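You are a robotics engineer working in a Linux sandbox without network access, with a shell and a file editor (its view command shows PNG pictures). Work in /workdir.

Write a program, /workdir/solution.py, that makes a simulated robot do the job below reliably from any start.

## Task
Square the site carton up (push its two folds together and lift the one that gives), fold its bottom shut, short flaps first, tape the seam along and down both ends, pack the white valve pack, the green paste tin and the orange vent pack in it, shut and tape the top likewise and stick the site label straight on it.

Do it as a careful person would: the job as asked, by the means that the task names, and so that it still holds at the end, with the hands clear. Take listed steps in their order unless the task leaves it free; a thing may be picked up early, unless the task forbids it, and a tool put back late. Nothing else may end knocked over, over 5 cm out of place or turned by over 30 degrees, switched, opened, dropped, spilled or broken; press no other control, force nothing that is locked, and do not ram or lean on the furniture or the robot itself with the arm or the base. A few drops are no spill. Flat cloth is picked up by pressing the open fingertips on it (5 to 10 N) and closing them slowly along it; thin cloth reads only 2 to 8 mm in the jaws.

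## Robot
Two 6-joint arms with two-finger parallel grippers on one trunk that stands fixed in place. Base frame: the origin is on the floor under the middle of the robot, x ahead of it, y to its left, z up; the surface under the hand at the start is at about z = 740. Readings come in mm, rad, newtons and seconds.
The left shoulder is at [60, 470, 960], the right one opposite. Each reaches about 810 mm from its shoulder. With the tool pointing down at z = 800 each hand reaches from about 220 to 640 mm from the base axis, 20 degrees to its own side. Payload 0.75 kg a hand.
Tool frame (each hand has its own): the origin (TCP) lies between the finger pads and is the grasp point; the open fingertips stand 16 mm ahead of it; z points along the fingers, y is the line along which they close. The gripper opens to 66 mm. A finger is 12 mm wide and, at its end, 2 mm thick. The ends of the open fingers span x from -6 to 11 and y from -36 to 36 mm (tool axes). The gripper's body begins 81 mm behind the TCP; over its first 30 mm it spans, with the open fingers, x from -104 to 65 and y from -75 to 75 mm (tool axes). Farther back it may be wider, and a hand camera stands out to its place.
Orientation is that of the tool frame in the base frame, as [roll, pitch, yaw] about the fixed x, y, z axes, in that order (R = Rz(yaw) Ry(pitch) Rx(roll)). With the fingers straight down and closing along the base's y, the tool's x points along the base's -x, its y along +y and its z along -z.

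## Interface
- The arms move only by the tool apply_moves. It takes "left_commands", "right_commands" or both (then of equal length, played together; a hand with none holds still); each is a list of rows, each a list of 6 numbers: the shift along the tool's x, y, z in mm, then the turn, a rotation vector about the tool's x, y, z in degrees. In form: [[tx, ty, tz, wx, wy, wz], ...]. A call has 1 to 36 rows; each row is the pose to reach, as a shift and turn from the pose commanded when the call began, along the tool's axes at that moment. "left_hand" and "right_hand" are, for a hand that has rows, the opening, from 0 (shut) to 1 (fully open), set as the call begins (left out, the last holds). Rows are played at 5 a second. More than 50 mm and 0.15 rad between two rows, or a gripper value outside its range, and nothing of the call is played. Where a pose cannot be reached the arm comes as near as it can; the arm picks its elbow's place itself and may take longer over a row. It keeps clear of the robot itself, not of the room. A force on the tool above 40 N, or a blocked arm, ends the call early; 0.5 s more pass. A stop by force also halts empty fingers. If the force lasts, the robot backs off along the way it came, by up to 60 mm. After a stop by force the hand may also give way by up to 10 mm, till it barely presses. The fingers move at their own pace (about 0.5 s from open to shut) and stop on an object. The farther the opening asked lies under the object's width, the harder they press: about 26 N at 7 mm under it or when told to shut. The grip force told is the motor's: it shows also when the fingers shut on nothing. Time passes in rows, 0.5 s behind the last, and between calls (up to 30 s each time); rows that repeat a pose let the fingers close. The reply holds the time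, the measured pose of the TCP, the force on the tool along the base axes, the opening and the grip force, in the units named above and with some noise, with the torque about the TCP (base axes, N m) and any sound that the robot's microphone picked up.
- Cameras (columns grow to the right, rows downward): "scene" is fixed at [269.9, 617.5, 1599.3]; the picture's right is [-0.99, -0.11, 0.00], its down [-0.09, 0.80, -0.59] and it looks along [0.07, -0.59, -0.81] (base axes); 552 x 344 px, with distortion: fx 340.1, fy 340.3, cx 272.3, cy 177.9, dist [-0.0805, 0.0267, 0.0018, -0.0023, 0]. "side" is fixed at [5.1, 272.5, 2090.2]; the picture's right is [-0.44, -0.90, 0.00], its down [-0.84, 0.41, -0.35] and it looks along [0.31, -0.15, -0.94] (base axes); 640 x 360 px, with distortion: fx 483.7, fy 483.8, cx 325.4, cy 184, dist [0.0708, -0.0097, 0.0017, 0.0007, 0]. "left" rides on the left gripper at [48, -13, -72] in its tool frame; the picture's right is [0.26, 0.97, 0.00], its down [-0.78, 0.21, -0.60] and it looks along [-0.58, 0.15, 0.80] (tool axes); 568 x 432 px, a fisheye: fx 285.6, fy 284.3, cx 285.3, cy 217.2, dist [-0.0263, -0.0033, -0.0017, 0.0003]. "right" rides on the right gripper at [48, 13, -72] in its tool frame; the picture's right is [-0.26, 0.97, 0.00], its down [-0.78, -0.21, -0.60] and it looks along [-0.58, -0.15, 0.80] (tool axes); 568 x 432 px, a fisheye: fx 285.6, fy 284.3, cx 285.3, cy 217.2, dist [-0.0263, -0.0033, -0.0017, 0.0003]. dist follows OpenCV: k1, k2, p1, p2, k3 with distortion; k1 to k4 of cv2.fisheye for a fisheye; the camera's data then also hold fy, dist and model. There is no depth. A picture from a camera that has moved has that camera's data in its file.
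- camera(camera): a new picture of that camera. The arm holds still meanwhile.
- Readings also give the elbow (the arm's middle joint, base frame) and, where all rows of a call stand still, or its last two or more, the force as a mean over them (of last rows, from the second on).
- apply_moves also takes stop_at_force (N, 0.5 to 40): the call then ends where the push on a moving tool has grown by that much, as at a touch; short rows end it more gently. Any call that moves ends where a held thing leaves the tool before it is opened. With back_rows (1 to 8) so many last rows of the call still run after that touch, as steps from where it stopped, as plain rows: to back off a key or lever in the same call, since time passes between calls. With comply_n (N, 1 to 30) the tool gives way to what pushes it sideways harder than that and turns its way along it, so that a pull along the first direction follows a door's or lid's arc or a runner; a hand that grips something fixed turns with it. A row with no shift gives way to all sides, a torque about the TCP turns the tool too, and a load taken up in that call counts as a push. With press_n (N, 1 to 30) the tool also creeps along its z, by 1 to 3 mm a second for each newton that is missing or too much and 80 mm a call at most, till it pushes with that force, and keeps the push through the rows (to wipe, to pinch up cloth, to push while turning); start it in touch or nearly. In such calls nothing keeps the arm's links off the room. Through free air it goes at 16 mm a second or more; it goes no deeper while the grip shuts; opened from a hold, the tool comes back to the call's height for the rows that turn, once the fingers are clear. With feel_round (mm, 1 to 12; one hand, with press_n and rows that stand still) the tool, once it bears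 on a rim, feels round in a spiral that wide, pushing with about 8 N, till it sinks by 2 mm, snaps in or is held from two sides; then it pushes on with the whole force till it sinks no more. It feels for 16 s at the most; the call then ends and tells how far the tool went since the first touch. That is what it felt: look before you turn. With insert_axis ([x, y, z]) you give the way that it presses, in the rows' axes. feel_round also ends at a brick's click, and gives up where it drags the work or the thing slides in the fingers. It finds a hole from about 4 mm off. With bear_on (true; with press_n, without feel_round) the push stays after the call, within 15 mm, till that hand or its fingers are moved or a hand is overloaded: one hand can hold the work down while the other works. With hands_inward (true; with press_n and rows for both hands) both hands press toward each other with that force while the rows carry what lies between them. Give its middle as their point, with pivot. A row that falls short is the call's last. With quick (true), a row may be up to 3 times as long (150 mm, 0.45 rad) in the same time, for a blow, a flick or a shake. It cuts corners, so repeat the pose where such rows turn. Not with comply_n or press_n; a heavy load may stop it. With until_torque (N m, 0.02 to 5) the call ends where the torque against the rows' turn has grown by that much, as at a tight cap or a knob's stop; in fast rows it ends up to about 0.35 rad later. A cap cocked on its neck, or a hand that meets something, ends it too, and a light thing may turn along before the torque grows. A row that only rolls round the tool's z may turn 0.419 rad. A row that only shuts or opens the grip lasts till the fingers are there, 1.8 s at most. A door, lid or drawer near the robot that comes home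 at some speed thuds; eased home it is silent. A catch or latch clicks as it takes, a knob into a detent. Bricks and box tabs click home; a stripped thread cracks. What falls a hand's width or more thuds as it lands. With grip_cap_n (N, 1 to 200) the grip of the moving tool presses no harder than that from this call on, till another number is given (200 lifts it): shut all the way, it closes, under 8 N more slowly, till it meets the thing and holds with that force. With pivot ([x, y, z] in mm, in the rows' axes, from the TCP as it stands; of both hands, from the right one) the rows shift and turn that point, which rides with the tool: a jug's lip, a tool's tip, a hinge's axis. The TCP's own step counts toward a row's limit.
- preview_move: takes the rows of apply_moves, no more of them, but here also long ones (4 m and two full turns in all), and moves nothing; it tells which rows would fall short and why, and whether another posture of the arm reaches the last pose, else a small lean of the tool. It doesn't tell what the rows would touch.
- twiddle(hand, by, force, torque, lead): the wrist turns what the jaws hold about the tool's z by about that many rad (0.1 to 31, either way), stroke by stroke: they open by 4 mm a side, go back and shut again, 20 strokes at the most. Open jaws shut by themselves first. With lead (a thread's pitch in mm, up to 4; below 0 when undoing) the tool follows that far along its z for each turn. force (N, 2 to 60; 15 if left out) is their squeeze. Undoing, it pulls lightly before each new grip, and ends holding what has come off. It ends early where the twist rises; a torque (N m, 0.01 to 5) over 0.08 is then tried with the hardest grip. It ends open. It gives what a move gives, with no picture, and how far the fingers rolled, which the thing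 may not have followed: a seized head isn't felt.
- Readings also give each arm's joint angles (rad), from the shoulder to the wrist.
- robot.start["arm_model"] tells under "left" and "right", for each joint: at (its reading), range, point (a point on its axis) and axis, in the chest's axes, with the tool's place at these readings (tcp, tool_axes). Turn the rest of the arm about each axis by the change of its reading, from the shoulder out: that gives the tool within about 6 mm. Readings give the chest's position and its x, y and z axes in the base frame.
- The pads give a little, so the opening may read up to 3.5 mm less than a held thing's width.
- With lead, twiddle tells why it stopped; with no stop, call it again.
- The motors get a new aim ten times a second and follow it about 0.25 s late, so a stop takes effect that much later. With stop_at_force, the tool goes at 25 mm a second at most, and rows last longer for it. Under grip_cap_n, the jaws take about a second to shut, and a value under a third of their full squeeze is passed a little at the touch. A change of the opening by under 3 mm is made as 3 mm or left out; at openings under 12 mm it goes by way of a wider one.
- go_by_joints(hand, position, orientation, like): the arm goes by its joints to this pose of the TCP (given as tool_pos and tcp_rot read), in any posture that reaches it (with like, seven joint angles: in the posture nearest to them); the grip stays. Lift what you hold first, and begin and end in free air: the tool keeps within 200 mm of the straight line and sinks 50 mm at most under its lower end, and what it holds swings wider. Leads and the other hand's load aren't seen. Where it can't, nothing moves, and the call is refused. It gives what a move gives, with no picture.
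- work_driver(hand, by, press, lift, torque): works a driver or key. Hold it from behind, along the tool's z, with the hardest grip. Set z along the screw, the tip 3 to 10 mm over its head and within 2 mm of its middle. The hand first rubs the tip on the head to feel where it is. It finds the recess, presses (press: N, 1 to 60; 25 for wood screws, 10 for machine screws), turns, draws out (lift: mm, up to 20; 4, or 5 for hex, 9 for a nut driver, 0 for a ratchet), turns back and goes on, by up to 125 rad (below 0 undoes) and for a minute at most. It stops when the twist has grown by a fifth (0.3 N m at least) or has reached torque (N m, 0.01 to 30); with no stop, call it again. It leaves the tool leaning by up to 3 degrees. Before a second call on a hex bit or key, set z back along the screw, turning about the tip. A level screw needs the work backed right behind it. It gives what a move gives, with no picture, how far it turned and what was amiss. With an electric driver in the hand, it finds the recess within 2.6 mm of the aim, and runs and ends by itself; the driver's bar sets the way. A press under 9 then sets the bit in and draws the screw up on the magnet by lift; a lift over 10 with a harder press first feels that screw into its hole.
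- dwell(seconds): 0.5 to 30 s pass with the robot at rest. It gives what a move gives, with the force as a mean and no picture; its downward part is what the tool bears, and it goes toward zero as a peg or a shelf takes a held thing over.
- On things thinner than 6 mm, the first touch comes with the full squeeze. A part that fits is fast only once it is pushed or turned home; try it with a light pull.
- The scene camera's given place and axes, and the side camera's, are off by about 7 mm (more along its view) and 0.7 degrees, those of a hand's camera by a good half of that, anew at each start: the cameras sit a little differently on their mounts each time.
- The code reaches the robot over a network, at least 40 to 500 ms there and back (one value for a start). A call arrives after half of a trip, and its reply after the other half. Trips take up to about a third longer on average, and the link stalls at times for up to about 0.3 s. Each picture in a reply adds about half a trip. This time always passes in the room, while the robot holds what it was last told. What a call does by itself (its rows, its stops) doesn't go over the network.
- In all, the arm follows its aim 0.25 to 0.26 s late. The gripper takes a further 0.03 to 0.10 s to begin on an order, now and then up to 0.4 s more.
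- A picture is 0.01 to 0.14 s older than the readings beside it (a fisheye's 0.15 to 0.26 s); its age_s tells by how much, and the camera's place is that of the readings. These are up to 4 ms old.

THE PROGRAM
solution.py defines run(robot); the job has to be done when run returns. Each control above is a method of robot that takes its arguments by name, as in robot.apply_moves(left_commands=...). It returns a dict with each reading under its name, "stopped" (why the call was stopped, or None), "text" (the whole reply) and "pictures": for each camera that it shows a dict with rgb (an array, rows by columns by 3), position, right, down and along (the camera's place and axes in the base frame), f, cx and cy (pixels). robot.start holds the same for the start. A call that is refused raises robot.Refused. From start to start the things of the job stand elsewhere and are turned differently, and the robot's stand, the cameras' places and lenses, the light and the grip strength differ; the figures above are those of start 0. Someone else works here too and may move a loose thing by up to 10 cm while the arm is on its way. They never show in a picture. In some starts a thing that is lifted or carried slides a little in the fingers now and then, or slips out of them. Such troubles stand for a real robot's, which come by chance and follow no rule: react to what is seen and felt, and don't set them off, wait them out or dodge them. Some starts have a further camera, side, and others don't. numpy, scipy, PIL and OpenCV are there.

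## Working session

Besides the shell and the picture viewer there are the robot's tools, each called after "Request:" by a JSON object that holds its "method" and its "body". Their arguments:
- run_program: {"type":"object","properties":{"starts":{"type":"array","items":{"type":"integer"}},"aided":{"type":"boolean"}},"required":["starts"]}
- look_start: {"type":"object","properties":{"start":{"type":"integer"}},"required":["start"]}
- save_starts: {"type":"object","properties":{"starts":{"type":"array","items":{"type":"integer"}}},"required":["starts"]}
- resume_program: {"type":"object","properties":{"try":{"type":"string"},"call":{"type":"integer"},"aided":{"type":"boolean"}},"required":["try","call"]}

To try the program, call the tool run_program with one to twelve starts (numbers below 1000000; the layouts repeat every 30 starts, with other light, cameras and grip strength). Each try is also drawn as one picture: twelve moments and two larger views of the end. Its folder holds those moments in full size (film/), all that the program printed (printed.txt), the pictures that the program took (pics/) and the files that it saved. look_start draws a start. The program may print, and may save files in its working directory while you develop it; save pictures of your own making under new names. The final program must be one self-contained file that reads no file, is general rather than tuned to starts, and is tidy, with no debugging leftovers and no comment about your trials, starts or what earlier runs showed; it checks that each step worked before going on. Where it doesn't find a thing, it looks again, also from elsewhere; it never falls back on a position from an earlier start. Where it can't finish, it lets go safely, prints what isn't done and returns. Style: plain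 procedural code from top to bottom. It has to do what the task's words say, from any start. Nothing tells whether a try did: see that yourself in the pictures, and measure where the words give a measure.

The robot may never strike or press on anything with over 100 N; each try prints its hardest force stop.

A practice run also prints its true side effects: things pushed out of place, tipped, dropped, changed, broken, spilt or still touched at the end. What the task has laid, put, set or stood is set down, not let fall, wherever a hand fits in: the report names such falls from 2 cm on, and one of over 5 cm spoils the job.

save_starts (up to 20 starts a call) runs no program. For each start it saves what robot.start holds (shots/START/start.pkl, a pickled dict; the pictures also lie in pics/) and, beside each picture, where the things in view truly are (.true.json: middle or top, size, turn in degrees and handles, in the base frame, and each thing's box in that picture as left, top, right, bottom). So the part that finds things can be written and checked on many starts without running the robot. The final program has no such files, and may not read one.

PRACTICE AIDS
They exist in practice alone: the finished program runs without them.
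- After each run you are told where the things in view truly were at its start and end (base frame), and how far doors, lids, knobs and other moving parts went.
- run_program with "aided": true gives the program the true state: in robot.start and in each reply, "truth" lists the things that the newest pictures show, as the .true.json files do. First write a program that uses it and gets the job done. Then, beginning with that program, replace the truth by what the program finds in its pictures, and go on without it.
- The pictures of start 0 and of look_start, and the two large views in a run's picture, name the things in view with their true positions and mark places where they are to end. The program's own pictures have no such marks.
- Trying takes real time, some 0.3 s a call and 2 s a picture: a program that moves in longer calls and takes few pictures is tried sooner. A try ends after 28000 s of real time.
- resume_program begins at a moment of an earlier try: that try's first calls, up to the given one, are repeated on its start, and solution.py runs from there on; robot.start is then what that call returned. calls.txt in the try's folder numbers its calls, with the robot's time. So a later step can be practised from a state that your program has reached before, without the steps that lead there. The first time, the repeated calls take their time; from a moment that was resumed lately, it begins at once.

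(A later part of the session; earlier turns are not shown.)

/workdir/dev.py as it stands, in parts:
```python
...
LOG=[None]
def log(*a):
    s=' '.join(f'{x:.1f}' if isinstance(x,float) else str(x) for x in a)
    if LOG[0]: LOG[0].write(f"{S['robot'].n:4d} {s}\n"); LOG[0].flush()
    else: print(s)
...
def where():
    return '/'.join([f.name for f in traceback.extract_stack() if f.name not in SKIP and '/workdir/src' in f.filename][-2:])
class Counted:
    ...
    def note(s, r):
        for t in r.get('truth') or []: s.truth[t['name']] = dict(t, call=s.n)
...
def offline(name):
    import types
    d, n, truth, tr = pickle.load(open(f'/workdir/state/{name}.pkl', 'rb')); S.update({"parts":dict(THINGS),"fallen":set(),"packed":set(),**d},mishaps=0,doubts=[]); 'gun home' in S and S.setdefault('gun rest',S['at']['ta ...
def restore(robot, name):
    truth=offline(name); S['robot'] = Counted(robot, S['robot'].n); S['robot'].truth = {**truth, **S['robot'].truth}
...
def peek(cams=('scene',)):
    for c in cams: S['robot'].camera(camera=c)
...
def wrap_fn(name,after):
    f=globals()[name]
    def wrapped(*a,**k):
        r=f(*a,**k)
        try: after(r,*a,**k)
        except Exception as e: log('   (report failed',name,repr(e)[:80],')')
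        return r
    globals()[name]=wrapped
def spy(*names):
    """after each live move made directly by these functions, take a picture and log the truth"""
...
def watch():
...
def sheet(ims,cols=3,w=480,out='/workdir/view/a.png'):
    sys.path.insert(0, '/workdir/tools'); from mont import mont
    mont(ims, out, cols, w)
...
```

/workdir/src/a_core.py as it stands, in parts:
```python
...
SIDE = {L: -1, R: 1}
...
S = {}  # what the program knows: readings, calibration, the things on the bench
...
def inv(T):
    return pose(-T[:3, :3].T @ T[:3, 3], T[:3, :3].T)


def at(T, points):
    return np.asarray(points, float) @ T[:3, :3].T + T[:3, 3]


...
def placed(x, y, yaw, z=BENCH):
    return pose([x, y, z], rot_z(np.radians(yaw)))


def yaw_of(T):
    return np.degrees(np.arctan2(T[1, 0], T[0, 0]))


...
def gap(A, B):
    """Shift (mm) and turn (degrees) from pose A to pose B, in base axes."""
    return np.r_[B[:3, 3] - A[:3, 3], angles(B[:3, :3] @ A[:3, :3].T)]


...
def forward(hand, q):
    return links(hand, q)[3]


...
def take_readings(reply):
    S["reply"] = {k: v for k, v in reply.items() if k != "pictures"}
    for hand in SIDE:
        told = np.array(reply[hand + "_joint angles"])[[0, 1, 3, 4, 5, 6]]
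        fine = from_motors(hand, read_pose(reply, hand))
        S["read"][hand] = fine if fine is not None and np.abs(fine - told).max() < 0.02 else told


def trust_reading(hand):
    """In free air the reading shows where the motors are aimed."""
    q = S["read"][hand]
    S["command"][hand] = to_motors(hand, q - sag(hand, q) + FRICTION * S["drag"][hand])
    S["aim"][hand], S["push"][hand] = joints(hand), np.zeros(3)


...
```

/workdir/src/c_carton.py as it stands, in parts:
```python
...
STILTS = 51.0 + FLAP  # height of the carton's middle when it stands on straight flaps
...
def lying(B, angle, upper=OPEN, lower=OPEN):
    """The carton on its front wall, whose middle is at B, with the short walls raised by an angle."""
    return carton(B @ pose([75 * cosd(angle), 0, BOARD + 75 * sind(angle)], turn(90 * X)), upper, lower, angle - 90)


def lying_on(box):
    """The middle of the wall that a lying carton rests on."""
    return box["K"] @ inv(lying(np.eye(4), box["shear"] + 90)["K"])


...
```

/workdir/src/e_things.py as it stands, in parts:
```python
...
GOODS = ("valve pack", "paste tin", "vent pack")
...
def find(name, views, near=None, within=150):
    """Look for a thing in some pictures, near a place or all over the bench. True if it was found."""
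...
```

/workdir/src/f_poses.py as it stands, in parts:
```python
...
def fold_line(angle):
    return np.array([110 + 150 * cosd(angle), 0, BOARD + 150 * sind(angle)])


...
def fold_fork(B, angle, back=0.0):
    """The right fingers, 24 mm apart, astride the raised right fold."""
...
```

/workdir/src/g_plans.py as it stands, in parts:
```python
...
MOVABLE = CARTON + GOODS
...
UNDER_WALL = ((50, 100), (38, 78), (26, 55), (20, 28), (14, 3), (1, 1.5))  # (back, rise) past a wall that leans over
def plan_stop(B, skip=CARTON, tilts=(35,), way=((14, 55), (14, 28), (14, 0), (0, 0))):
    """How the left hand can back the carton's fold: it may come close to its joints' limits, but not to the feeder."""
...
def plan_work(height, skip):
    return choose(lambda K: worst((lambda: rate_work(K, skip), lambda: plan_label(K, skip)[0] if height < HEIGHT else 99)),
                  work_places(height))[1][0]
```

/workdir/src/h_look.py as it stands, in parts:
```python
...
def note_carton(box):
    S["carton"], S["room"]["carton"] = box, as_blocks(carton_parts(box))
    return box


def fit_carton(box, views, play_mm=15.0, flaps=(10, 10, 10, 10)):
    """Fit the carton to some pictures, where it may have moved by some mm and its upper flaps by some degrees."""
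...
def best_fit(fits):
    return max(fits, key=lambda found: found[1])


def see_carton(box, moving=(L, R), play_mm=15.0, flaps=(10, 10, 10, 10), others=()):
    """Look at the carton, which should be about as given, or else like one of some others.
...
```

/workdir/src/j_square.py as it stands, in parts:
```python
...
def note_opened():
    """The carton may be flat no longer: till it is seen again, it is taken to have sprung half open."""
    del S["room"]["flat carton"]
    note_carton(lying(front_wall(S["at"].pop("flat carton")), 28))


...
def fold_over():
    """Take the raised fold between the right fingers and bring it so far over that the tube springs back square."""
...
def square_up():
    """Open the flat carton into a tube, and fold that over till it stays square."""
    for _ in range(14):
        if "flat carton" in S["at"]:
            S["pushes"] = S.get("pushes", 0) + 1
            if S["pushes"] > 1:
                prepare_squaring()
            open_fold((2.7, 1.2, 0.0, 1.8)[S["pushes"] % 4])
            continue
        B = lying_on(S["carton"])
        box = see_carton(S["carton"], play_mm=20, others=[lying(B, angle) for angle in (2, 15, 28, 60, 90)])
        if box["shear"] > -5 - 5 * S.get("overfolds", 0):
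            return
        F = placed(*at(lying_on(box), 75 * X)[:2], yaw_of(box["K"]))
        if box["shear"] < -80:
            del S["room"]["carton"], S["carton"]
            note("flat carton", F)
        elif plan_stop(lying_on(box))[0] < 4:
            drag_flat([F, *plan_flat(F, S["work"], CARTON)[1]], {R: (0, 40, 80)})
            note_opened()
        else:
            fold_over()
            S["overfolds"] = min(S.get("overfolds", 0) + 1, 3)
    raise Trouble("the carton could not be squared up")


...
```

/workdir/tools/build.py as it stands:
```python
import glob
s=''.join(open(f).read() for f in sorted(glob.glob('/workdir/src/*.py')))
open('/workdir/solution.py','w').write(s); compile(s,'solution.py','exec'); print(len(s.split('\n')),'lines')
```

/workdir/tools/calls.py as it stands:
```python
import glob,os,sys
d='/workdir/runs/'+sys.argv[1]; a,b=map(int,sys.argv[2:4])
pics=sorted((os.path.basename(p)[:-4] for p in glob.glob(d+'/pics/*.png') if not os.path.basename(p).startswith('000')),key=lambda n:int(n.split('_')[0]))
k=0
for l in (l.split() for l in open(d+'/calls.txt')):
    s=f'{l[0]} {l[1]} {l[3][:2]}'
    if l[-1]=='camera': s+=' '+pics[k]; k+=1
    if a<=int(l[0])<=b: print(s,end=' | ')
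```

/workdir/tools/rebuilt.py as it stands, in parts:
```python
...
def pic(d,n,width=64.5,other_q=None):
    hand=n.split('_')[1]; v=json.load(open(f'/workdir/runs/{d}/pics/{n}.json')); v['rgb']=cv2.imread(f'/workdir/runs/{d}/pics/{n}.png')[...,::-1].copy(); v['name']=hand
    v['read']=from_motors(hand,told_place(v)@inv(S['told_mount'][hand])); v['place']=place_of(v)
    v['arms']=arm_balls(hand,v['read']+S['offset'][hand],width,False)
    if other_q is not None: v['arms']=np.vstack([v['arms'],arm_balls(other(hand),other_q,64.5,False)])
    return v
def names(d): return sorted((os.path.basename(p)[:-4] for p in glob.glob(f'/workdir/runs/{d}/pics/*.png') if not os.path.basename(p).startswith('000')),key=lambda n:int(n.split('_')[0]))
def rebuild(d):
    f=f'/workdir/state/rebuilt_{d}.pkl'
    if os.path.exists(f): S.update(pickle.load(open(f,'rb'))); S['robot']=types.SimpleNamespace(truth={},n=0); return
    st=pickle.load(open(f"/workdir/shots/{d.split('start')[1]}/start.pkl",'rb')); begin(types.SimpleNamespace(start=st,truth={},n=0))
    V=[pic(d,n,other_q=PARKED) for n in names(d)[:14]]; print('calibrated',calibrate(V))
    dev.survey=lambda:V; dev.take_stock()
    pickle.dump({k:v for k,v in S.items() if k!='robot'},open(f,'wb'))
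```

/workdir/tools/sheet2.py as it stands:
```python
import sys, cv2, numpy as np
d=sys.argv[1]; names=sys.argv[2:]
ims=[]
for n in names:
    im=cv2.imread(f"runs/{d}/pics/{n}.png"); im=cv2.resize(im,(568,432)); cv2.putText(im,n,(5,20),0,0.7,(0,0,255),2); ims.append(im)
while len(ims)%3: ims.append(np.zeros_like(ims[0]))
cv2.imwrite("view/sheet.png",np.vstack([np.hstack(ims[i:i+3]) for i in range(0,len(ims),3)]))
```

View /workdir/view/a.png

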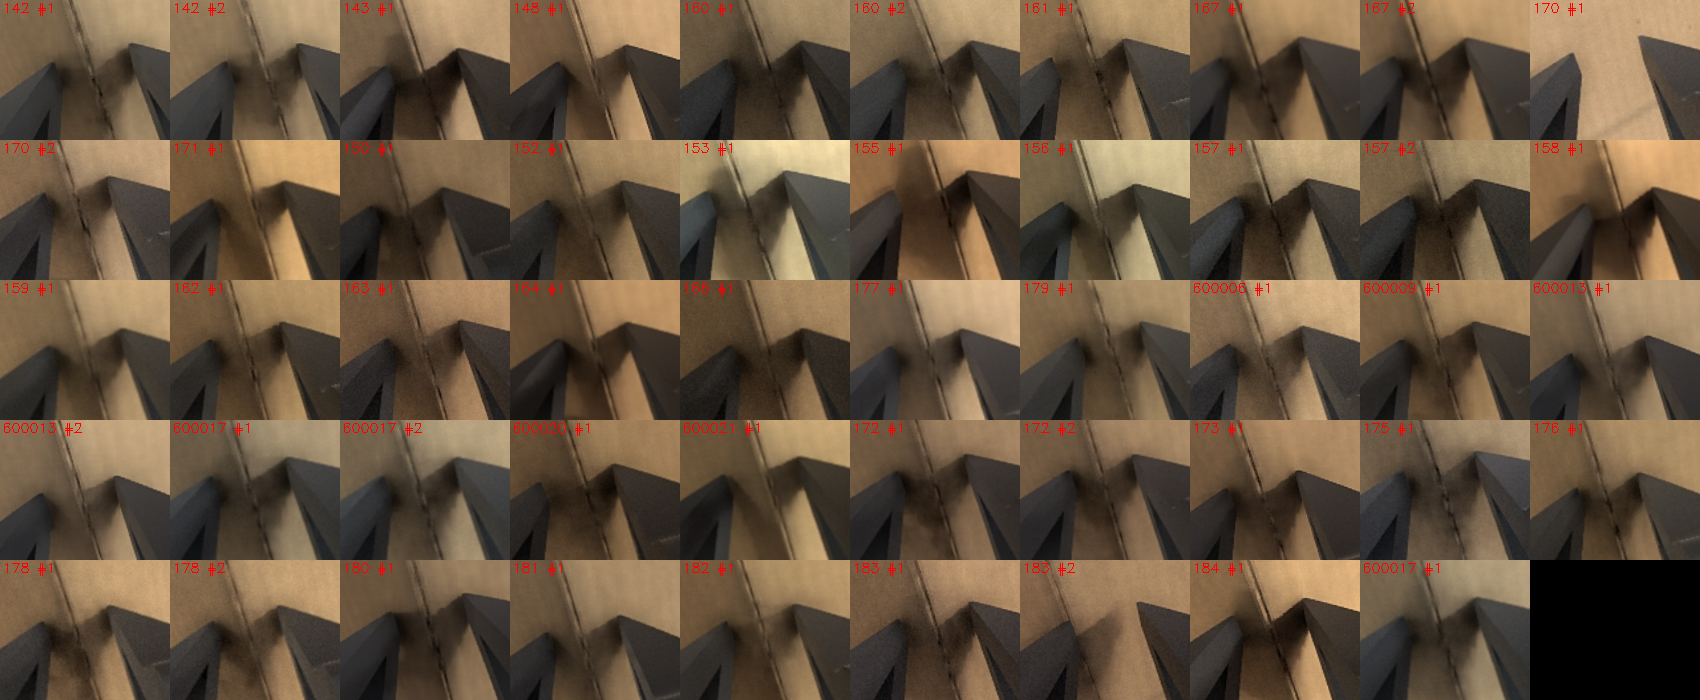

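```bash
cd /workdir && cat > /tmp/t24.py <<'EOF'
import sys; sys.path.insert(0,'/workdir/tools')
from rebuilt import *
np.set_printoptions(precision=1)
d='122_start183'; rebuild(d)
note('valve pack',placed(424,360,143)); note('paste tin',placed(581,379,0))
print(S['at']['flat carton'][:3,3]); print(find('flat carton',[pic(d,'158_left'),pic(d,'161_right')],S['at']['flat carton'],300), S['at']['flat carton'][:3,3], yaw_of(S['at']['flat carton']))
S['work']=plan_work(STILTS,{*MOVABLE,'tape gun'})
note_opened(); B=lying_on(S['carton'])
for a,b,w in (('187_left','191_right',64.5),('208_left','210_right',24),('218_left','222_right',64.5),('239_left','241_right',24),('247_left',None,0)):
    V=[pic(d,a)]+([pic(d,b,w)] if b else [])
    if b: V[0]=pic(d,a,other_q=V[1]['read']+S['offset'][R])
    for ang in (28,60,90,108):
        box,share=fit_carton(lying(B,ang),V,20)
        if share>0.4: print(a,ang,'share %.2f shear %.1f'%(share,box['shear']),lying_on(box)[:3,3],round(yaw_of(box['K']),1), 'fold',at(lying_on(box),fold_line(box['shear']+90)))
    box,share=best_fit(fit_carton(lying(B,ang),V,20) for ang in (28,60,90,108)); B=lying_on(box)
    if w==24:
        T=forward(R,V[1]['read']+S['offset'][R]); print('  tool',T[:3,3],'off fork',gap(fold_fork(B,box['shear']+90),T), 'fold in tool',at(inv(T)@B,fold_line(box['shear']+90)))
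    if a=='218_left':
        note_carton(box); S['overfolds']=1; S['pushes']=1
        pickle.dump(({k:v for k,v in S.items() if k!='robot'},184,{},d),open('state/x183.pkl','wb'))
        print(plan_stop(B, tilts=(47, 43, 39, 35), way=UNDER_WALL))
EOF
python3 /tmp/t24.py; sed -n '/^def sag/,/^def paced/p' src/a_core.py; grep -n "UNDER_WALL =" -A2 src/*.py
```

```text
calibrated True
[416.7 -51.7 740. ]
True [432.8 -89.5 740. ] -90.74697675031831
187_left 28 share 0.97 shear -62.1 [430.4 -11.5 740.5] -90.4 fold [ 428.6 -254.   814.2]
208_left 108 share 0.78 shear 17.0 [437.9 -12.4 740.6] -90.6 fold [437.2 -78.5 887.5]
  tool [431.2 -85.  896.6] off fork [-2.9  0.2 -0.1 -0.2 -0.2 -0.5] fold in tool [-5.8  0.  11.3]
218_left 60 share 0.50 shear -30.7 [431.5   1.7 740.3] -91.0 fold [ 428.1 -185.   872.8]
218_left 90 share 0.76 shear -9.9 [431.  -11.4 738.9] -91.2 fold [ 428.1 -147.3  890.1]
218_left 108 share 0.52 shear 12.8 [431.  -13.1 740.1] -91.4 fold [429.1 -89.9 889.9]
(np.float64(25.215378114146688), (43, -22, 1))
239_left 108 share 0.86 shear 33.1 [418.4 -47.8 739.7] -89.8 fold [418.5 -75.9 868.9]
  tool [419.2 -74.9 889. ] off fork [ 3.6  7.4  8.3  7.4 -0.3 -0.2] fold in tool [  0.7 -12.6  15.8]
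247_left 90 share 0.50 shear -5.2 [421.4 -49.1 740.1] -87.2 fold [ 427.3 -172.5  893. ]
def sag(hand, q, push=np.zeros(3)):
    """How far the joints give under the arm's weight, its load and a push (N) that it exerts."""
    s = SIDE[hand]
    upper, fore, wrist, tool = links(hand, q)
    axis = np.array([s * Z, upper[:3, 1], fore[:3, 1], s * fore[:3, 2], wrist[:3, 1], s * wrist[:3, 2]])
    lever = np.zeros((6, 3))
    lever[:2] += 5.9 * upper[:3, 2] + upper[:3, 0]
    lever[:3] += 3.3 * fore[:3, 2]
    lever += 0.65 * wrist[:3, 2] - 0.1 * tool[:3, 0]
    weight, centre = S["load"][hand]
    origin = np.array([upper[:3, 3]] * 2 + [fore[:3, 3]] + [wrist[:3, 3]] * 3)
    lever += weight * (at(tool, centre) - origin) / 1000
    torque = np.cross(lever, -Z) - np.cross(at(tool, S["point"][hand]) - origin, push) / 1000
    return SOFTNESS * (torque * axis).sum(1)


def strength(hand, T, way):
    """The hardest push (N) one way at a pose, before the arm takes itself for blocked."""
    q = inverse(hand, T)
    return 0.0 if q is None else 0.112 / np.abs(sag(hand, q, way) - sag(hand, q)).max()


def read_pose(reply, hand):
    return pose(reply[hand + "_tool_pos"], Rotation.from_euler("xyz", reply[hand + "_tcp_rot"]).as_matrix())


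def joints(hand):
    """The true joint angles, from the last reading."""
    return S["read"][hand] + S["offset"][hand]


def tool(hand):
    return forward(hand, joints(hand))


def opening(hand):
    return S["reply"][hand + "_grip_width"]


def force(hand):
    return np.array(S["reply"][hand + "_force"], float)


def take_readings(reply):
    S["reply"] = {k: v for k, v in reply.items() if k != "pictures"}
    for hand in SIDE:
        told = np.array(reply[hand + "_joint angles"])[[0, 1, 3, 4, 5, 6]]
        fine = from_motors(hand, read_pose(reply, hand))
        S["read"][hand] = fine if fine is not None and np.abs(fine - told).max() < 0.02 else told


def trust_reading(hand):
    """In free air the reading shows where the motors are aimed."""
    q = S["read"][hand]
    S["command"][hand] = to_motors(hand, q - sag(hand, q) + FRICTION * S["drag"][hand])
    S["aim"][hand], S["push"][hand] = joints(hand), np.zeros(3)


def commands(hand, path, push):
    """Motor poses that bring the true tool along a path of joint angles, against sag and friction."""
    out, drag = [], S["drag"][hand]
    before = S["aim"][hand] - sag(hand, S["aim"][hand], S["push"][hand])
    for q, now in zip(path, np.linspace(S["push"][hand], push, len(path) + 1)[1:]):
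        strained = q - sag(hand, q, now)
        drag = np.clip(drag + (strained - before) / 0.002, -1, 1)
        before = strained
        out.append((to_motors(hand, strained - S["offset"][hand] + FRICTION * drag), drag, q, now))
    return out


def play(paths, grip=None, push=None, **options):
    """Play joint paths of equal length, a row a point.

    The hands named in push bear on something, with a force that changes steadily to the one given."""
    push = push or {}
    paths = {**{hand: [S["aim"][hand]] * len(next(iter(paths.values()))) for hand in push}, **paths}
    steps = {hand: commands(hand, path, push.get(hand, np.zeros(3))) for hand, path in paths.items()}
    first = {hand: S["command"][hand] for hand in paths}
    rows = {hand: [] for hand in paths}
    for k in range(len(next(iter(steps.values())))):
        hops = [gap(first[hand], steps[hand][k][0]) for hand in paths]
        parts = int(max(max(np.linalg.norm(d[:3]) / 48, np.linalg.norm(d[3:]) / 8.3) for d in hops)) + 1
        for hand in paths:
            T, *rest = steps[hand][k]
            rows[hand] += [(between(first[hand], T, (i + 1) / parts), *rest) for i in range(parts)]
            first[hand] = T
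    total = len(rows[hand])
    size = -(-total // -(-total // 36))
    for k in range(0, total, size):
        call = dict(options)
        for hand in paths:
            moves = [inv(S["command"][hand]) @ T for T, *_ in rows[hand][k:k + size]]
            call[hand + "_commands"] = [np.r_[M[:3, 3], angles(M[:3, :3])].round(3).tolist() for M in moves]
            if grip and hand in grip and k == 0:
                call[hand + "_hand"] = float(np.clip(grip[hand] / 66, 0, 1))
        reply = S["robot"].apply_moves(**call)
        take_readings(reply)
        stopped = reply["stopped"] or ""
        for hand in paths:
            S["command"][hand], S["drag"][hand], S["aim"][hand], S["push"][hand] = rows[hand][k:k + size][-1]
            if stopped or hand not in push:
                trust_reading(hand)
        if "now the measured" in stopped:
            S["command"] = {hand: read_pose(reply, hand) for hand in SIDE}
        if "held thing left" in stopped and all(S["held"][hand] is None for hand in SIDE if f"{hand} hand" in stopped):
            done = min(k + int(re.search(r"row (\d+)", stopped)[1]), total) - 1
            rest = {hand: [q for _, _, q, _ in rows[hand][done:]] if hand in paths
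                    else [S["aim"][hand]] * (total - done) for hand in SIDE}
            play(rest, push={**{h: S["push"][h] for h in SIDE if h not in paths}, **push}, **options)
            return
        if stopped:
            S["push"] = {hand: np.zeros(3) for hand in SIDE}
            raise Trouble(stopped)


def paced(paths, speed):
src/g_plans.py:14:UNDER_WALL = ((50, 100), (38, 78), (26, 55), (20, 28), (14, 3), (1, 1.5))  # (back, rise) past a wall that leans over
src/g_plans.py-15-
src/g_plans.py-16-
```

```bash
cd /workdir && cat > solution.py <<'EOF'
import sys; sys.path.insert(0,'/workdir')
import dev
from dev import *
def run(robot):
    LOG[0]=open('log.txt','w'); dev.print=log
    restore(robot,'x183'); take_readings(robot.start)
    for h in SIDE: trust_reading(h)
    watch(); spy('fold_over')
    def extra(r,paths,*a,**k):
        if where().endswith('fold_over') and R in paths: peek(('right',))
    wrap_fn('play',extra)
    log('B',lying_on(S['carton'])[:3,3],S['carton']['shear'])
    dev.fold_over()
EOF
```

```text
(no output)
```

Request:
{"method": "resume_program", "body": {"try": "122_start183", "call": 184, "aided": true}}

```text
start 183: the program ran to its end; ended at 469 s after 34 calls; force stops 0; side effects: none; picture: runs/124_start183/film.png
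truly, at the start (base frame, mm): site carton middle [415.0, 25.0, 742.0], turned -90.0 degrees; white valve pack middle [358.0, 182.0, 759.0], turned 168.0 degrees; site carton inside top [370.0, 25.0, 818.0], turned -90.0 degrees; green paste tin middle [583.0, 135.0, 758.0], turned -13.0 degrees; orange vent pack middle [320.0, 335.0, 756.0], turned 155.0 degrees; site label middle [530.0, 250.0, 815.0], turned -90.0 degrees; site carton back bottom flap middle [326.0, -125.0, 751.0], turned to 0.0 degrees (shut 90.0, open 0.0); label feeder middle [556.0, 250.0, 777.0], turned -90.0 degrees; site carton front bottom flap middle [326.0, 25.0, 742.0], turned to 0.0 degrees (shut 90.0, open 0.0); site carton right bottom flap middle [330.0, -160.0, 744.0], turned to -0.0 degrees (shut 90.0, open 0.0); site carton left bottom flap middle [330.0, 60.0, 748.0], turned to 0.0 degrees (shut 90.0, open 0.0); site carton back wall middle [415.0, -125.0, 751.0], turned to 178.0 degrees (shut 90.0, open 0.0); site carton right wall middle [415.0, -160.0, 744.0], turned to 2.0 degrees (shut 90.0, open 0.0); site carton left wall middle [415.0, 60.0, 748.0], turned to 2.0 degrees (shut 90.0, open 0.0); site carton back top flap middle [504.0, -125.0, 751.0], turned to 0.0 degrees (shut 90.0, open 0.0); site carton right top flap middle [500.0, -160.0, 744.0], turned to -0.0 degrees (shut 90.0, open 0.0)
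truly, at the end (base frame, mm): white valve pack middle [424.0, 360.0, 759.0], turned 143.0 degrees; site carton inside top [378.0, -38.0, 818.0], turned -92.0 degrees; green paste tin middle [581.0, 379.0, 758.0], turned -12.0 degrees; orange vent pack middle [320.0, 335.0, 756.0], turned 155.0 degrees; site label middle [530.0, 250.0, 815.0], turned -90.0 degrees; site carton back wall middle [423.0, -37.0, 895.0], turned to 89.2 degrees (shut 90.0, open 0.0); site carton right wall middle [419.0, -150.0, 819.0], turned to 90.8 degrees (shut 90.0, open 0.0); site carton back bottom flap middle [334.0, -34.0, 895.0], turned to 0.1 degrees (shut 90.0, open 0.0); site carton back top flap middle [511.0, -40.0, 895.0], turned to 0.1 degrees (shut 90.0, open 0.0); site carton right bottom flap middle [334.0, -148.0, 819.0], turned to -0.0 degrees (shut 90.0, open 0.0); site carton right top flap middle [504.0, -153.0, 819.0], turned to -0.0 degrees (shut 90.0, open 0.0); site carton front bottom flap middle [334.0, -37.0, 742.0], turned to 1.0 degrees (shut 90.0, open 0.0); site carton front top flap middle [511.0, -42.0, 742.0], turned to 0.1 degrees (shut 90.0, open 0.0); site carton left wall middle [426.0, 73.0, 819.0], turned to 90.8 degrees (shut 90.0, open 0.0); site carton left bottom flap middle [341.0, 75.0, 819.0], turned to 1.1 degrees (shut 90.0, open 0.0); site carton left top flap middle [511.0, 71.0, 819.0], turned to -0.0 degrees (shut 90.0, open 0.0)
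truly, parts that move: site carton back bottom flap turns from 90 (shut) to 0 (open) degrees: 0 at the start, 0 to 0.1 on the way, 0.1 at the end; site carton front bottom flap turns from 90 (shut) to 0 (open) degrees: 0 at the start, 0 to 1.4 on the way, 1 at the end; site carton right bottom flap turns from 90 (shut) to 0 (open) degrees: -0 at the start, -0 to -0 on the way, -0 at the end; site carton left bottom flap turns from 90 (shut) to 0 (open) degrees: 0 at the start, 0 to 4.6 on the way, 1.1 at the end; site carton back wall turns from 90 (shut) to 0 (open) degrees: 178 at the start, 45 to 178 on the way, 89.2 at the end; site carton right wall turns from 90 (shut) to 0 (open) degrees: 2 at the start, 2 to 135 on the way, 90.8 at the end; site carton left wall turns from 90 (shut) to 0 (open) degrees: 2 at the start, 2 to 135 on the way, 90.8 at the end; site carton back top flap turns from 90 (shut) to 0 (open) degrees: 0 at the start, 0 to 0.1 on the way, 0.1 at the end
```

```bash
cd /workdir && cat runs/124_start183/log.txt | cut -c1-190; P=$(ls runs/124_start183/pics | grep right.png | sort -n | sed 's/.png//' | tail -9); echo $P; python3 tools/sheet2.py 124_start183 $P; python3 -c "
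import cv2; im=cv2.imread('view/sheet.png'); cv2.imwrite('view/sheet.png',cv2.resize(im,None,fx=.7,fy=.7,interpolation=cv2.INTER_AREA))"
```

```text
 184 B [431.  -11.4 738.9] -9.9
 184 stop (np.float64(25.215378114146688), (43, -22, 1))
 188    fold_over:116 L lag[0. 0. 0.] F[-4.  4.  4.] w0.0 C[429.0, -12.0, 742.0] y-91.0 t0 wall 72.8
 191    fold_over:118 R lag[0. 0. 0.] F[-8. -5. 14.] w22.4 C[429.0, -12.0, 742.0] y-91.0 t0 wall 78.9
 194    fold_over:120 R lag[ 7.7 -5.7 -2.5] F[-1. -4.  9.] w24.6 C[433.0, -38.0, 744.0] y-92.0 t1 wall 109.7
 197    fold_over:122 R lag[ 2.5 -2.3 -7.8] F[ 2.  2. 11.] w25.7 C[429.0, -53.0, 745.0] y-93.0 t2 wall 116.8
 200    fold_over:123 L lag[0. 0. 0.] F[ 6. -4. -6.] w0.0 C[423.0, -66.0, 742.0] y-91.0 t0 wall 121.9
 202    fold_over:124 R lag[ -3.3  -8.  -21.4] F[-6. -5.  2.] w24.0 C[424.0, -60.0, 742.0] y-91.0 t0 wall 127.4
 211 fork check 38 0.79 true 37.4
 213    fold_over:129 R lag[ 8.7 -6.1  6.5] F[ -8. -12.  19.] w24.0 C[438.0, -9.0, 742.0] y-91.0 t0 wall 135.0
 216    fold_over:130 R lag[-5.1  2.5 -7.3] F[6. 6. 4.] w24.6 C[423.0, -39.0, 742.0] y-92.0 t0 wall 110.2
223_right 232_right 235_right 238_right 243_right 251_right 254_right 257_right
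```

View /workdir/view/sheet.png

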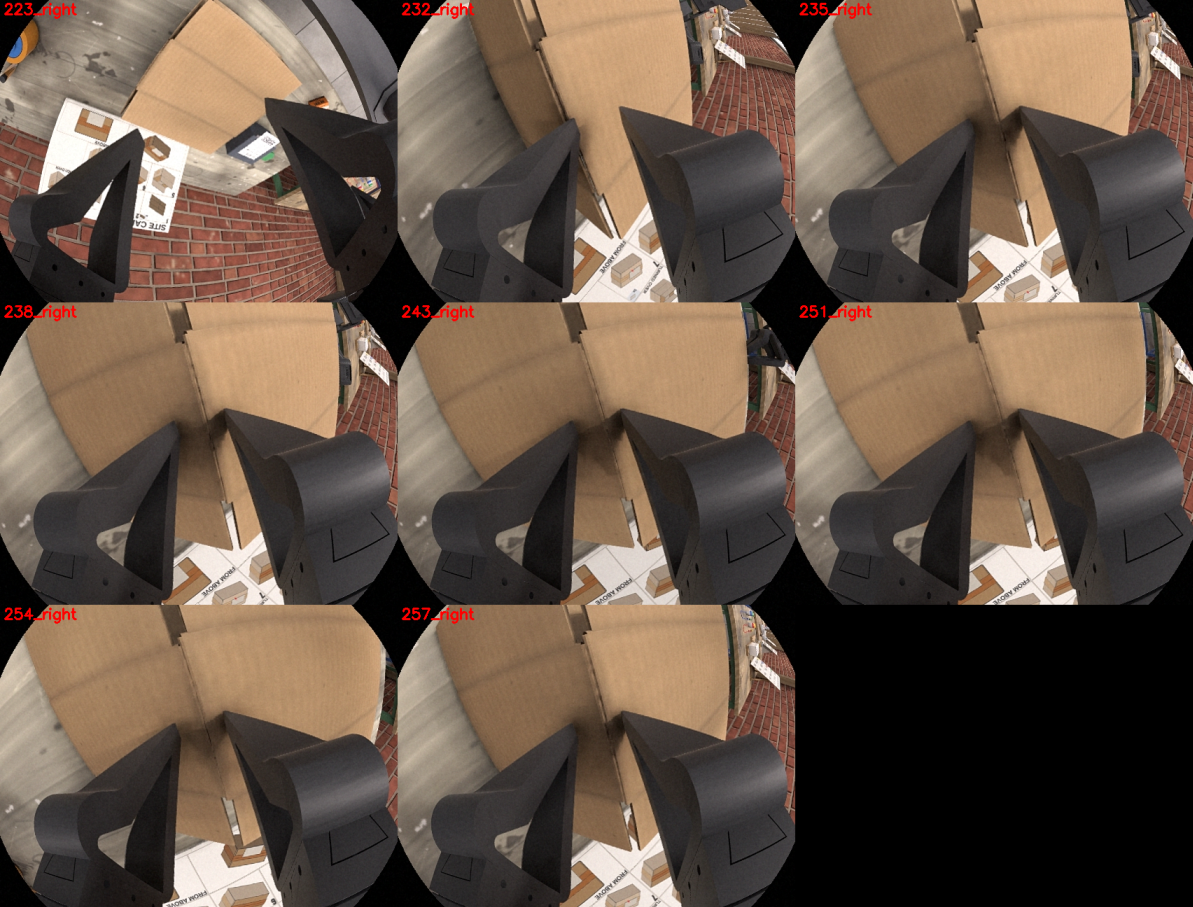

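```bash
cd /workdir && cat > /tmp/t25.py <<'EOF'
import sys; sys.path.insert(0,'/workdir/tools')
from rebuilt import *
np.set_printoptions(precision=1)
d='122_start183'; offline('x183')
B=placed(430.4,-11.5,-90.4)
V=[None,pic(d,'222_right')]; V[0]=pic(d,'218_left')
for ang in (2,15,28,45,60,65,70,75,80,85,90):
    box,share=fit_carton(lying(B,ang),V,20); s='%d: %.2f %.1f'%(ang,share,box['shear']+90)
    for k in range(2):
        box,share=fit_carton(box,V,10); s+=' -> %.2f %.1f'%(share,box['shear']+90)
    print(s,lying_on(box)[:3,3])
for v in V:
    box,share=fit_carton(lying(B,75),[v],20); print(v['name'],share,box['shear']+90)
it=iter(V); dev.peer=lambda *a,**k:[next(it)]
f=dev.fit_carton
def g(*a,**k):
    r=f(*a,**k); print('  fit from %.0f play %s -> %.2f %.1f'%(a[0]['shear']+90,a[2],r[1],r[0]['shear']+90)); return r
dev.fit_carton=g
print(dev.see_carton(lying(B,90),play_mm=20,others=[lying(B,a) for a in (2,15,28,60,90)])['shear']+90)
EOF
python3 /tmp/t25.py
```

```text
2: 0.29 9.5 -> 0.30 9.8 -> 0.30 9.9 [431.7   3.5 740.9]
15: 0.36 14.9 -> 0.36 14.9 -> 0.38 14.5 [431.5   4.1 743.7]
28: 0.38 24.7 -> 0.41 26.0 -> 0.42 26.5 [431.6   3.7 744.1]
45: 0.37 38.2 -> 0.38 38.0 -> 0.37 38.4 [431.5   3.4 744.1]
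60: 0.51 59.5 -> 0.51 59.6 -> 0.50 61.0 [431.5   2.  742.7]
65: 0.52 67.3 -> 0.53 67.4 -> 0.53 67.3 [431.4   1.7 741. ]
70: 0.91 75.1 -> 0.91 75.1 -> 0.90 75.1 [431.5   2.1 740.5]
75: 0.90 75.2 -> 0.90 75.1 -> 0.90 75.1 [431.5   2.1 740.5]
80: 0.91 75.2 -> 0.91 75.1 -> 0.90 75.0 [431.5   2.1 740.6]
85: 0.90 75.2 -> 0.92 75.2 -> 0.92 75.2 [431.4   2.  740.2]
90: 0.78 80.0 -> 0.77 80.0 -> 0.77 80.0 [430.9 -11.4 738.9]
left 0.9322033898305084 75.04519372274994
right 0.8992248062015504 79.12079990511462
  fit from 90 play 20 -> 0.78 80.0
  fit from 2 play 20 -> 0.29 9.5
  fit from 15 play 20 -> 0.36 14.9
  fit from 28 play 20 -> 0.38 24.7
  fit from 60 play 20 -> 0.51 59.5
  fit from 90 play 20 -> 0.78 80.0
79.98565646096753
```

Request:
{"method": "save_starts", "body": {"starts": [142,160,167,170,157,172,178]}}

```text
shots/142: start.pkl, pics/000_scene.true.json, pics/000_right.true.json, pics/000_left.true.json, pics/000_side.true.json
shots/160: start.pkl, pics/000_scene.true.json, pics/000_right.true.json, pics/000_left.true.json, pics/000_side.true.json
shots/167: start.pkl, pics/000_scene.true.json, pics/000_right.true.json, pics/000_left.true.json, pics/000_side.true.json
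shots/170: start.pkl, pics/000_scene.true.json, pics/000_right.true.json, pics/000_left.true.json, pics/000_side.true.json
shots/157: start.pkl, pics/000_scene.true.json, pics/000_right.true.json, pics/000_left.true.json, pics/000_side.true.json
shots/172: start.pkl, pics/000_scene.true.json, pics/000_right.true.json, pics/000_left.true.json, pics/000_side.true.json
shots/178: start.pkl, pics/000_scene.true.json, pics/000_right.true.json, pics/000_left.true.json, pics/000_side.true.json
```

```bash
cd /workdir && python3 tools/build.py && cat > /tmp/t26.py <<'EOF'
import sys; sys.path.insert(0,'/workdir/tools')
from rebuilt import *
np.set_printoptions(precision=1)
d=sys.argv[1]; rebuild(d); N=names(d)
for n in GOODS+('flat carton','tape gun'): S['room'].pop(n,None)
for dd,a,b in pickle.load(open('/tmp/forks.pkl','rb')):
    if dd!=d: continue
    i=N.index(a); v=pic(d,b,24); T=forward(R,v['read']+S['offset'][R]); B=T@inv(fold_fork(np.eye(4),108)); B=placed(*B[:2,3],yaw_of(B))
    for lab,j in (('before',i-2),('after',i+2)):
        V=[pic(d,N[j]),pic(d,N[j+1])]
        F={ang:fit_carton(lying(B,ang),V,20) for ang in (2,15,28,45,60,75,90,105)}
        o=best_fit(F[k] for k in (2,15,28,60,90)); n=best_fit(F.values())
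        print(d,a,lab,*['| %.2f %.1f %s'%(s,x['shear']+90,at(inv(B),lying_on(x)[:3,3])[:2]) for x,s in (o,n)])
EOF
printf '%s\n' 118_start142 118_start160 118_start167 118_start170 119_start157 122_start172 122_start178 120_start600013 | xargs -P2 -n1 python3 /tmp/t26.py 2>&1 | grep -v calibrated
```

```text
2777 lines
118_start142 229_left before | 0.93 28.2 [-0.5 -6.6] | 0.93 28.2 [-0.5 -6.6]
118_start142 229_left after | 0.77 76.8 [-10.3  -7.3] | 0.89 74.8 [-15.4  -7.2]
118_start142 260_left before | 0.48 82.4 [-5.  -2.3] | 0.90 74.8 [-5.3 -2.2]
118_start142 260_left after | 0.85 80.4 [-12.3   0.4] | 0.85 80.4 [-12.3   0.4]
118_start160 228_left before | 0.95 28.3 [-0.9 -1.5] | 0.95 28.3 [-0.9 -1.5]
118_start160 228_left after | 0.91 79.0 [-10.6   2.6] | 0.91 79.0 [-10.7   2.6]
118_start160 258_left before | 0.91 79.0 [-4.1  0.2] | 0.91 79.0 [-4.2  0.2]
118_start160 258_left after | 0.92 86.3 [-2.   8.6] | 0.92 86.3 [-2.   8.6]
118_start167 216_left before | 0.96 28.3 [ 0.7 -5.8] | 0.96 28.9 [ 0.8 -6.2]
118_start167 216_left after | 0.89 78.3 [-7.7 -0.3] | 0.89 78.3 [-7.7 -0.3]
118_start167 245_left before | 0.88 78.2 [ 1.2 -4.4] | 0.89 78.3 [ 1.3 -4.4]
118_start167 245_left after | 0.96 83.5 [-5.8 -1.3] | 0.96 83.5 [-5.8 -1.3]
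118_start170 229_left before | 0.91 28.3 [-6.7  5.2] | 0.92 28.4 [-6.5  5.1]
118_start170 229_left after | 0.30 75.2 [-29.2  11.2] | 0.38 104.9 [-28.3  12.1]
118_start170 344_left before | 0.87 25.9 [-0.4 -0.6] | 0.87 25.9 [-0.4 -0.6]
118_start170 344_left after | 0.89 82.7 [-1.5 -0.1] | 0.89 82.7 [-1.5 -0.1]
122_start172 261_left before | 0.94 28.0 [ 2.4 -2.5] | 0.94 28.2 [ 2.5 -2.5]
122_start172 261_left after | 0.87 77.8 [-9.3  0.4] | 0.87 77.8 [-9.3  0.4]
122_start172 291_left before | 0.86 77.7 [-0.3 -3.3] | 0.87 77.8 [-0.2 -3.3]
122_start172 291_left after | 0.86 82.4 [-9.7 -0.9] | 0.86 82.3 [-9.9 -0.9]
119_start157 183_left before | 0.97 28.5 [-0.4 -8.9] | 0.97 28.5 [-0.4 -8.9]
119_start157 183_left after | 0.89 77.7 [-10.5  -3.9] | 0.90 77.7 [-10.6  -3.9]
119_start157 214_left before | 0.89 77.7 [-2.2 -3.7] | 0.90 77.7 [-2.3 -3.7]
119_start157 214_left after | 0.84 83.7 [-6.6 -0.3] | 0.86 83.5 [-6.8 -0.5]
120_start600013 209_left before | 0.92 28.2 [1.8 1.7] | 0.92 28.2 [1.8 1.7]
120_start600013 209_left after | 0.91 79.4 [-6.8  4.3] | 0.92 79.4 [-6.8  4.2]
120_start600013 239_left before | 0.90 79.4 [-1.1  3.5] | 0.93 79.4 [-1.1  3.5]
120_start600013 239_left after | 0.92 86.1 [-1.2  5.9] | 0.94 86.2 [-1.   5.3]
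122_start178 265_left before | 0.95 28.2 [-0.4 -3.1] | 0.95 28.4 [-0.3 -3.2]
122_start178 265_left after | 0.87 78.5 [-9.7  1. ] | 0.87 78.5 [-9.7  1. ]
122_start178 297_left before | 0.88 78.4 [-0.4 -1.2] | 0.88 78.4 [-0.4 -1.2]
122_start178 297_left after | 0.87 83.2 [-6.3  0.3] | 0.88 83.2 [-6.4  0.3]
```

```bash
cd /workdir && sed -i 's/for angle in (2, 15, 28, 60, 90)\]/for angle in (2, 15, 28, 45, 60, 75, 90, 105)]/' src/j_square.py && awk 'length>125' src/*.py; cat runs/118_start170/printed.txt; P=$(ls runs/118_start170/pics | grep png | sort -n | sed 's/.png//' | awk -F_ '$1>=186 && $1<=300'); echo $P; python3 tools/sheet2.py 118_start170 $(echo $P | cut -d' ' -f1-12); python3 -c "
import cv2; im=cv2.imread('view/sheet.png'); cv2.imwrite('view/sheet.png',cv2.resize(im,None,fx=.7,fy=.7,interpolation=cv2.INTER_AREA))"; python3 tools/calls.py 118_start170 165 200 | fold -w 220
```

```text
Tape: 227 mm along the seam, and down the ends 50 mm and 50 mm
Tape: 227 mm along the seam, and down the ends 50 mm and 50 mm
Label: -0.2 degrees askew
The carton is packed, taped and labelled.
186_right 207_left 212_right 229_left 231_right 237_left 241_right 253_left 256_right 260_left 263_right 267_right 279_left 283_right 286_right 297_left 300_right
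165 358.8 ap | 166 363.0 ap | 167 365.6 ap | 168 369.6 ap | 169 371.4 ap | 170 372.7 dw | 171 373.0 ca 207_left | 172 375.8 ap | 173 377.4 ap | 174 378.7 dw | 175 379.0 ca 212_right | 176 384.6 ap | 177 389.0 ap | 178 39
2.9 ap | 179 395.4 ap | 180 397.2 ap | 181 399.4 ap | 182 404.8 ap | 183 406.4 ap | 184 409.4 ap | 185 412.2 ap | 186 417.1 ap | 187 419.5 ap | 188 424.1 ap | 189 425.4 dw | 190 425.7 ca 229_left | 191 427.2 dw | 192 427
.5 ca 231_right | 193 428.8 ap | 194 432.8 ap | 195 435.4 ap | 196 438.0 ap | 197 439.3 dw | 198 439.6 ca 237_left | 199 442.6 ap | 200 444.2 ap | 
```

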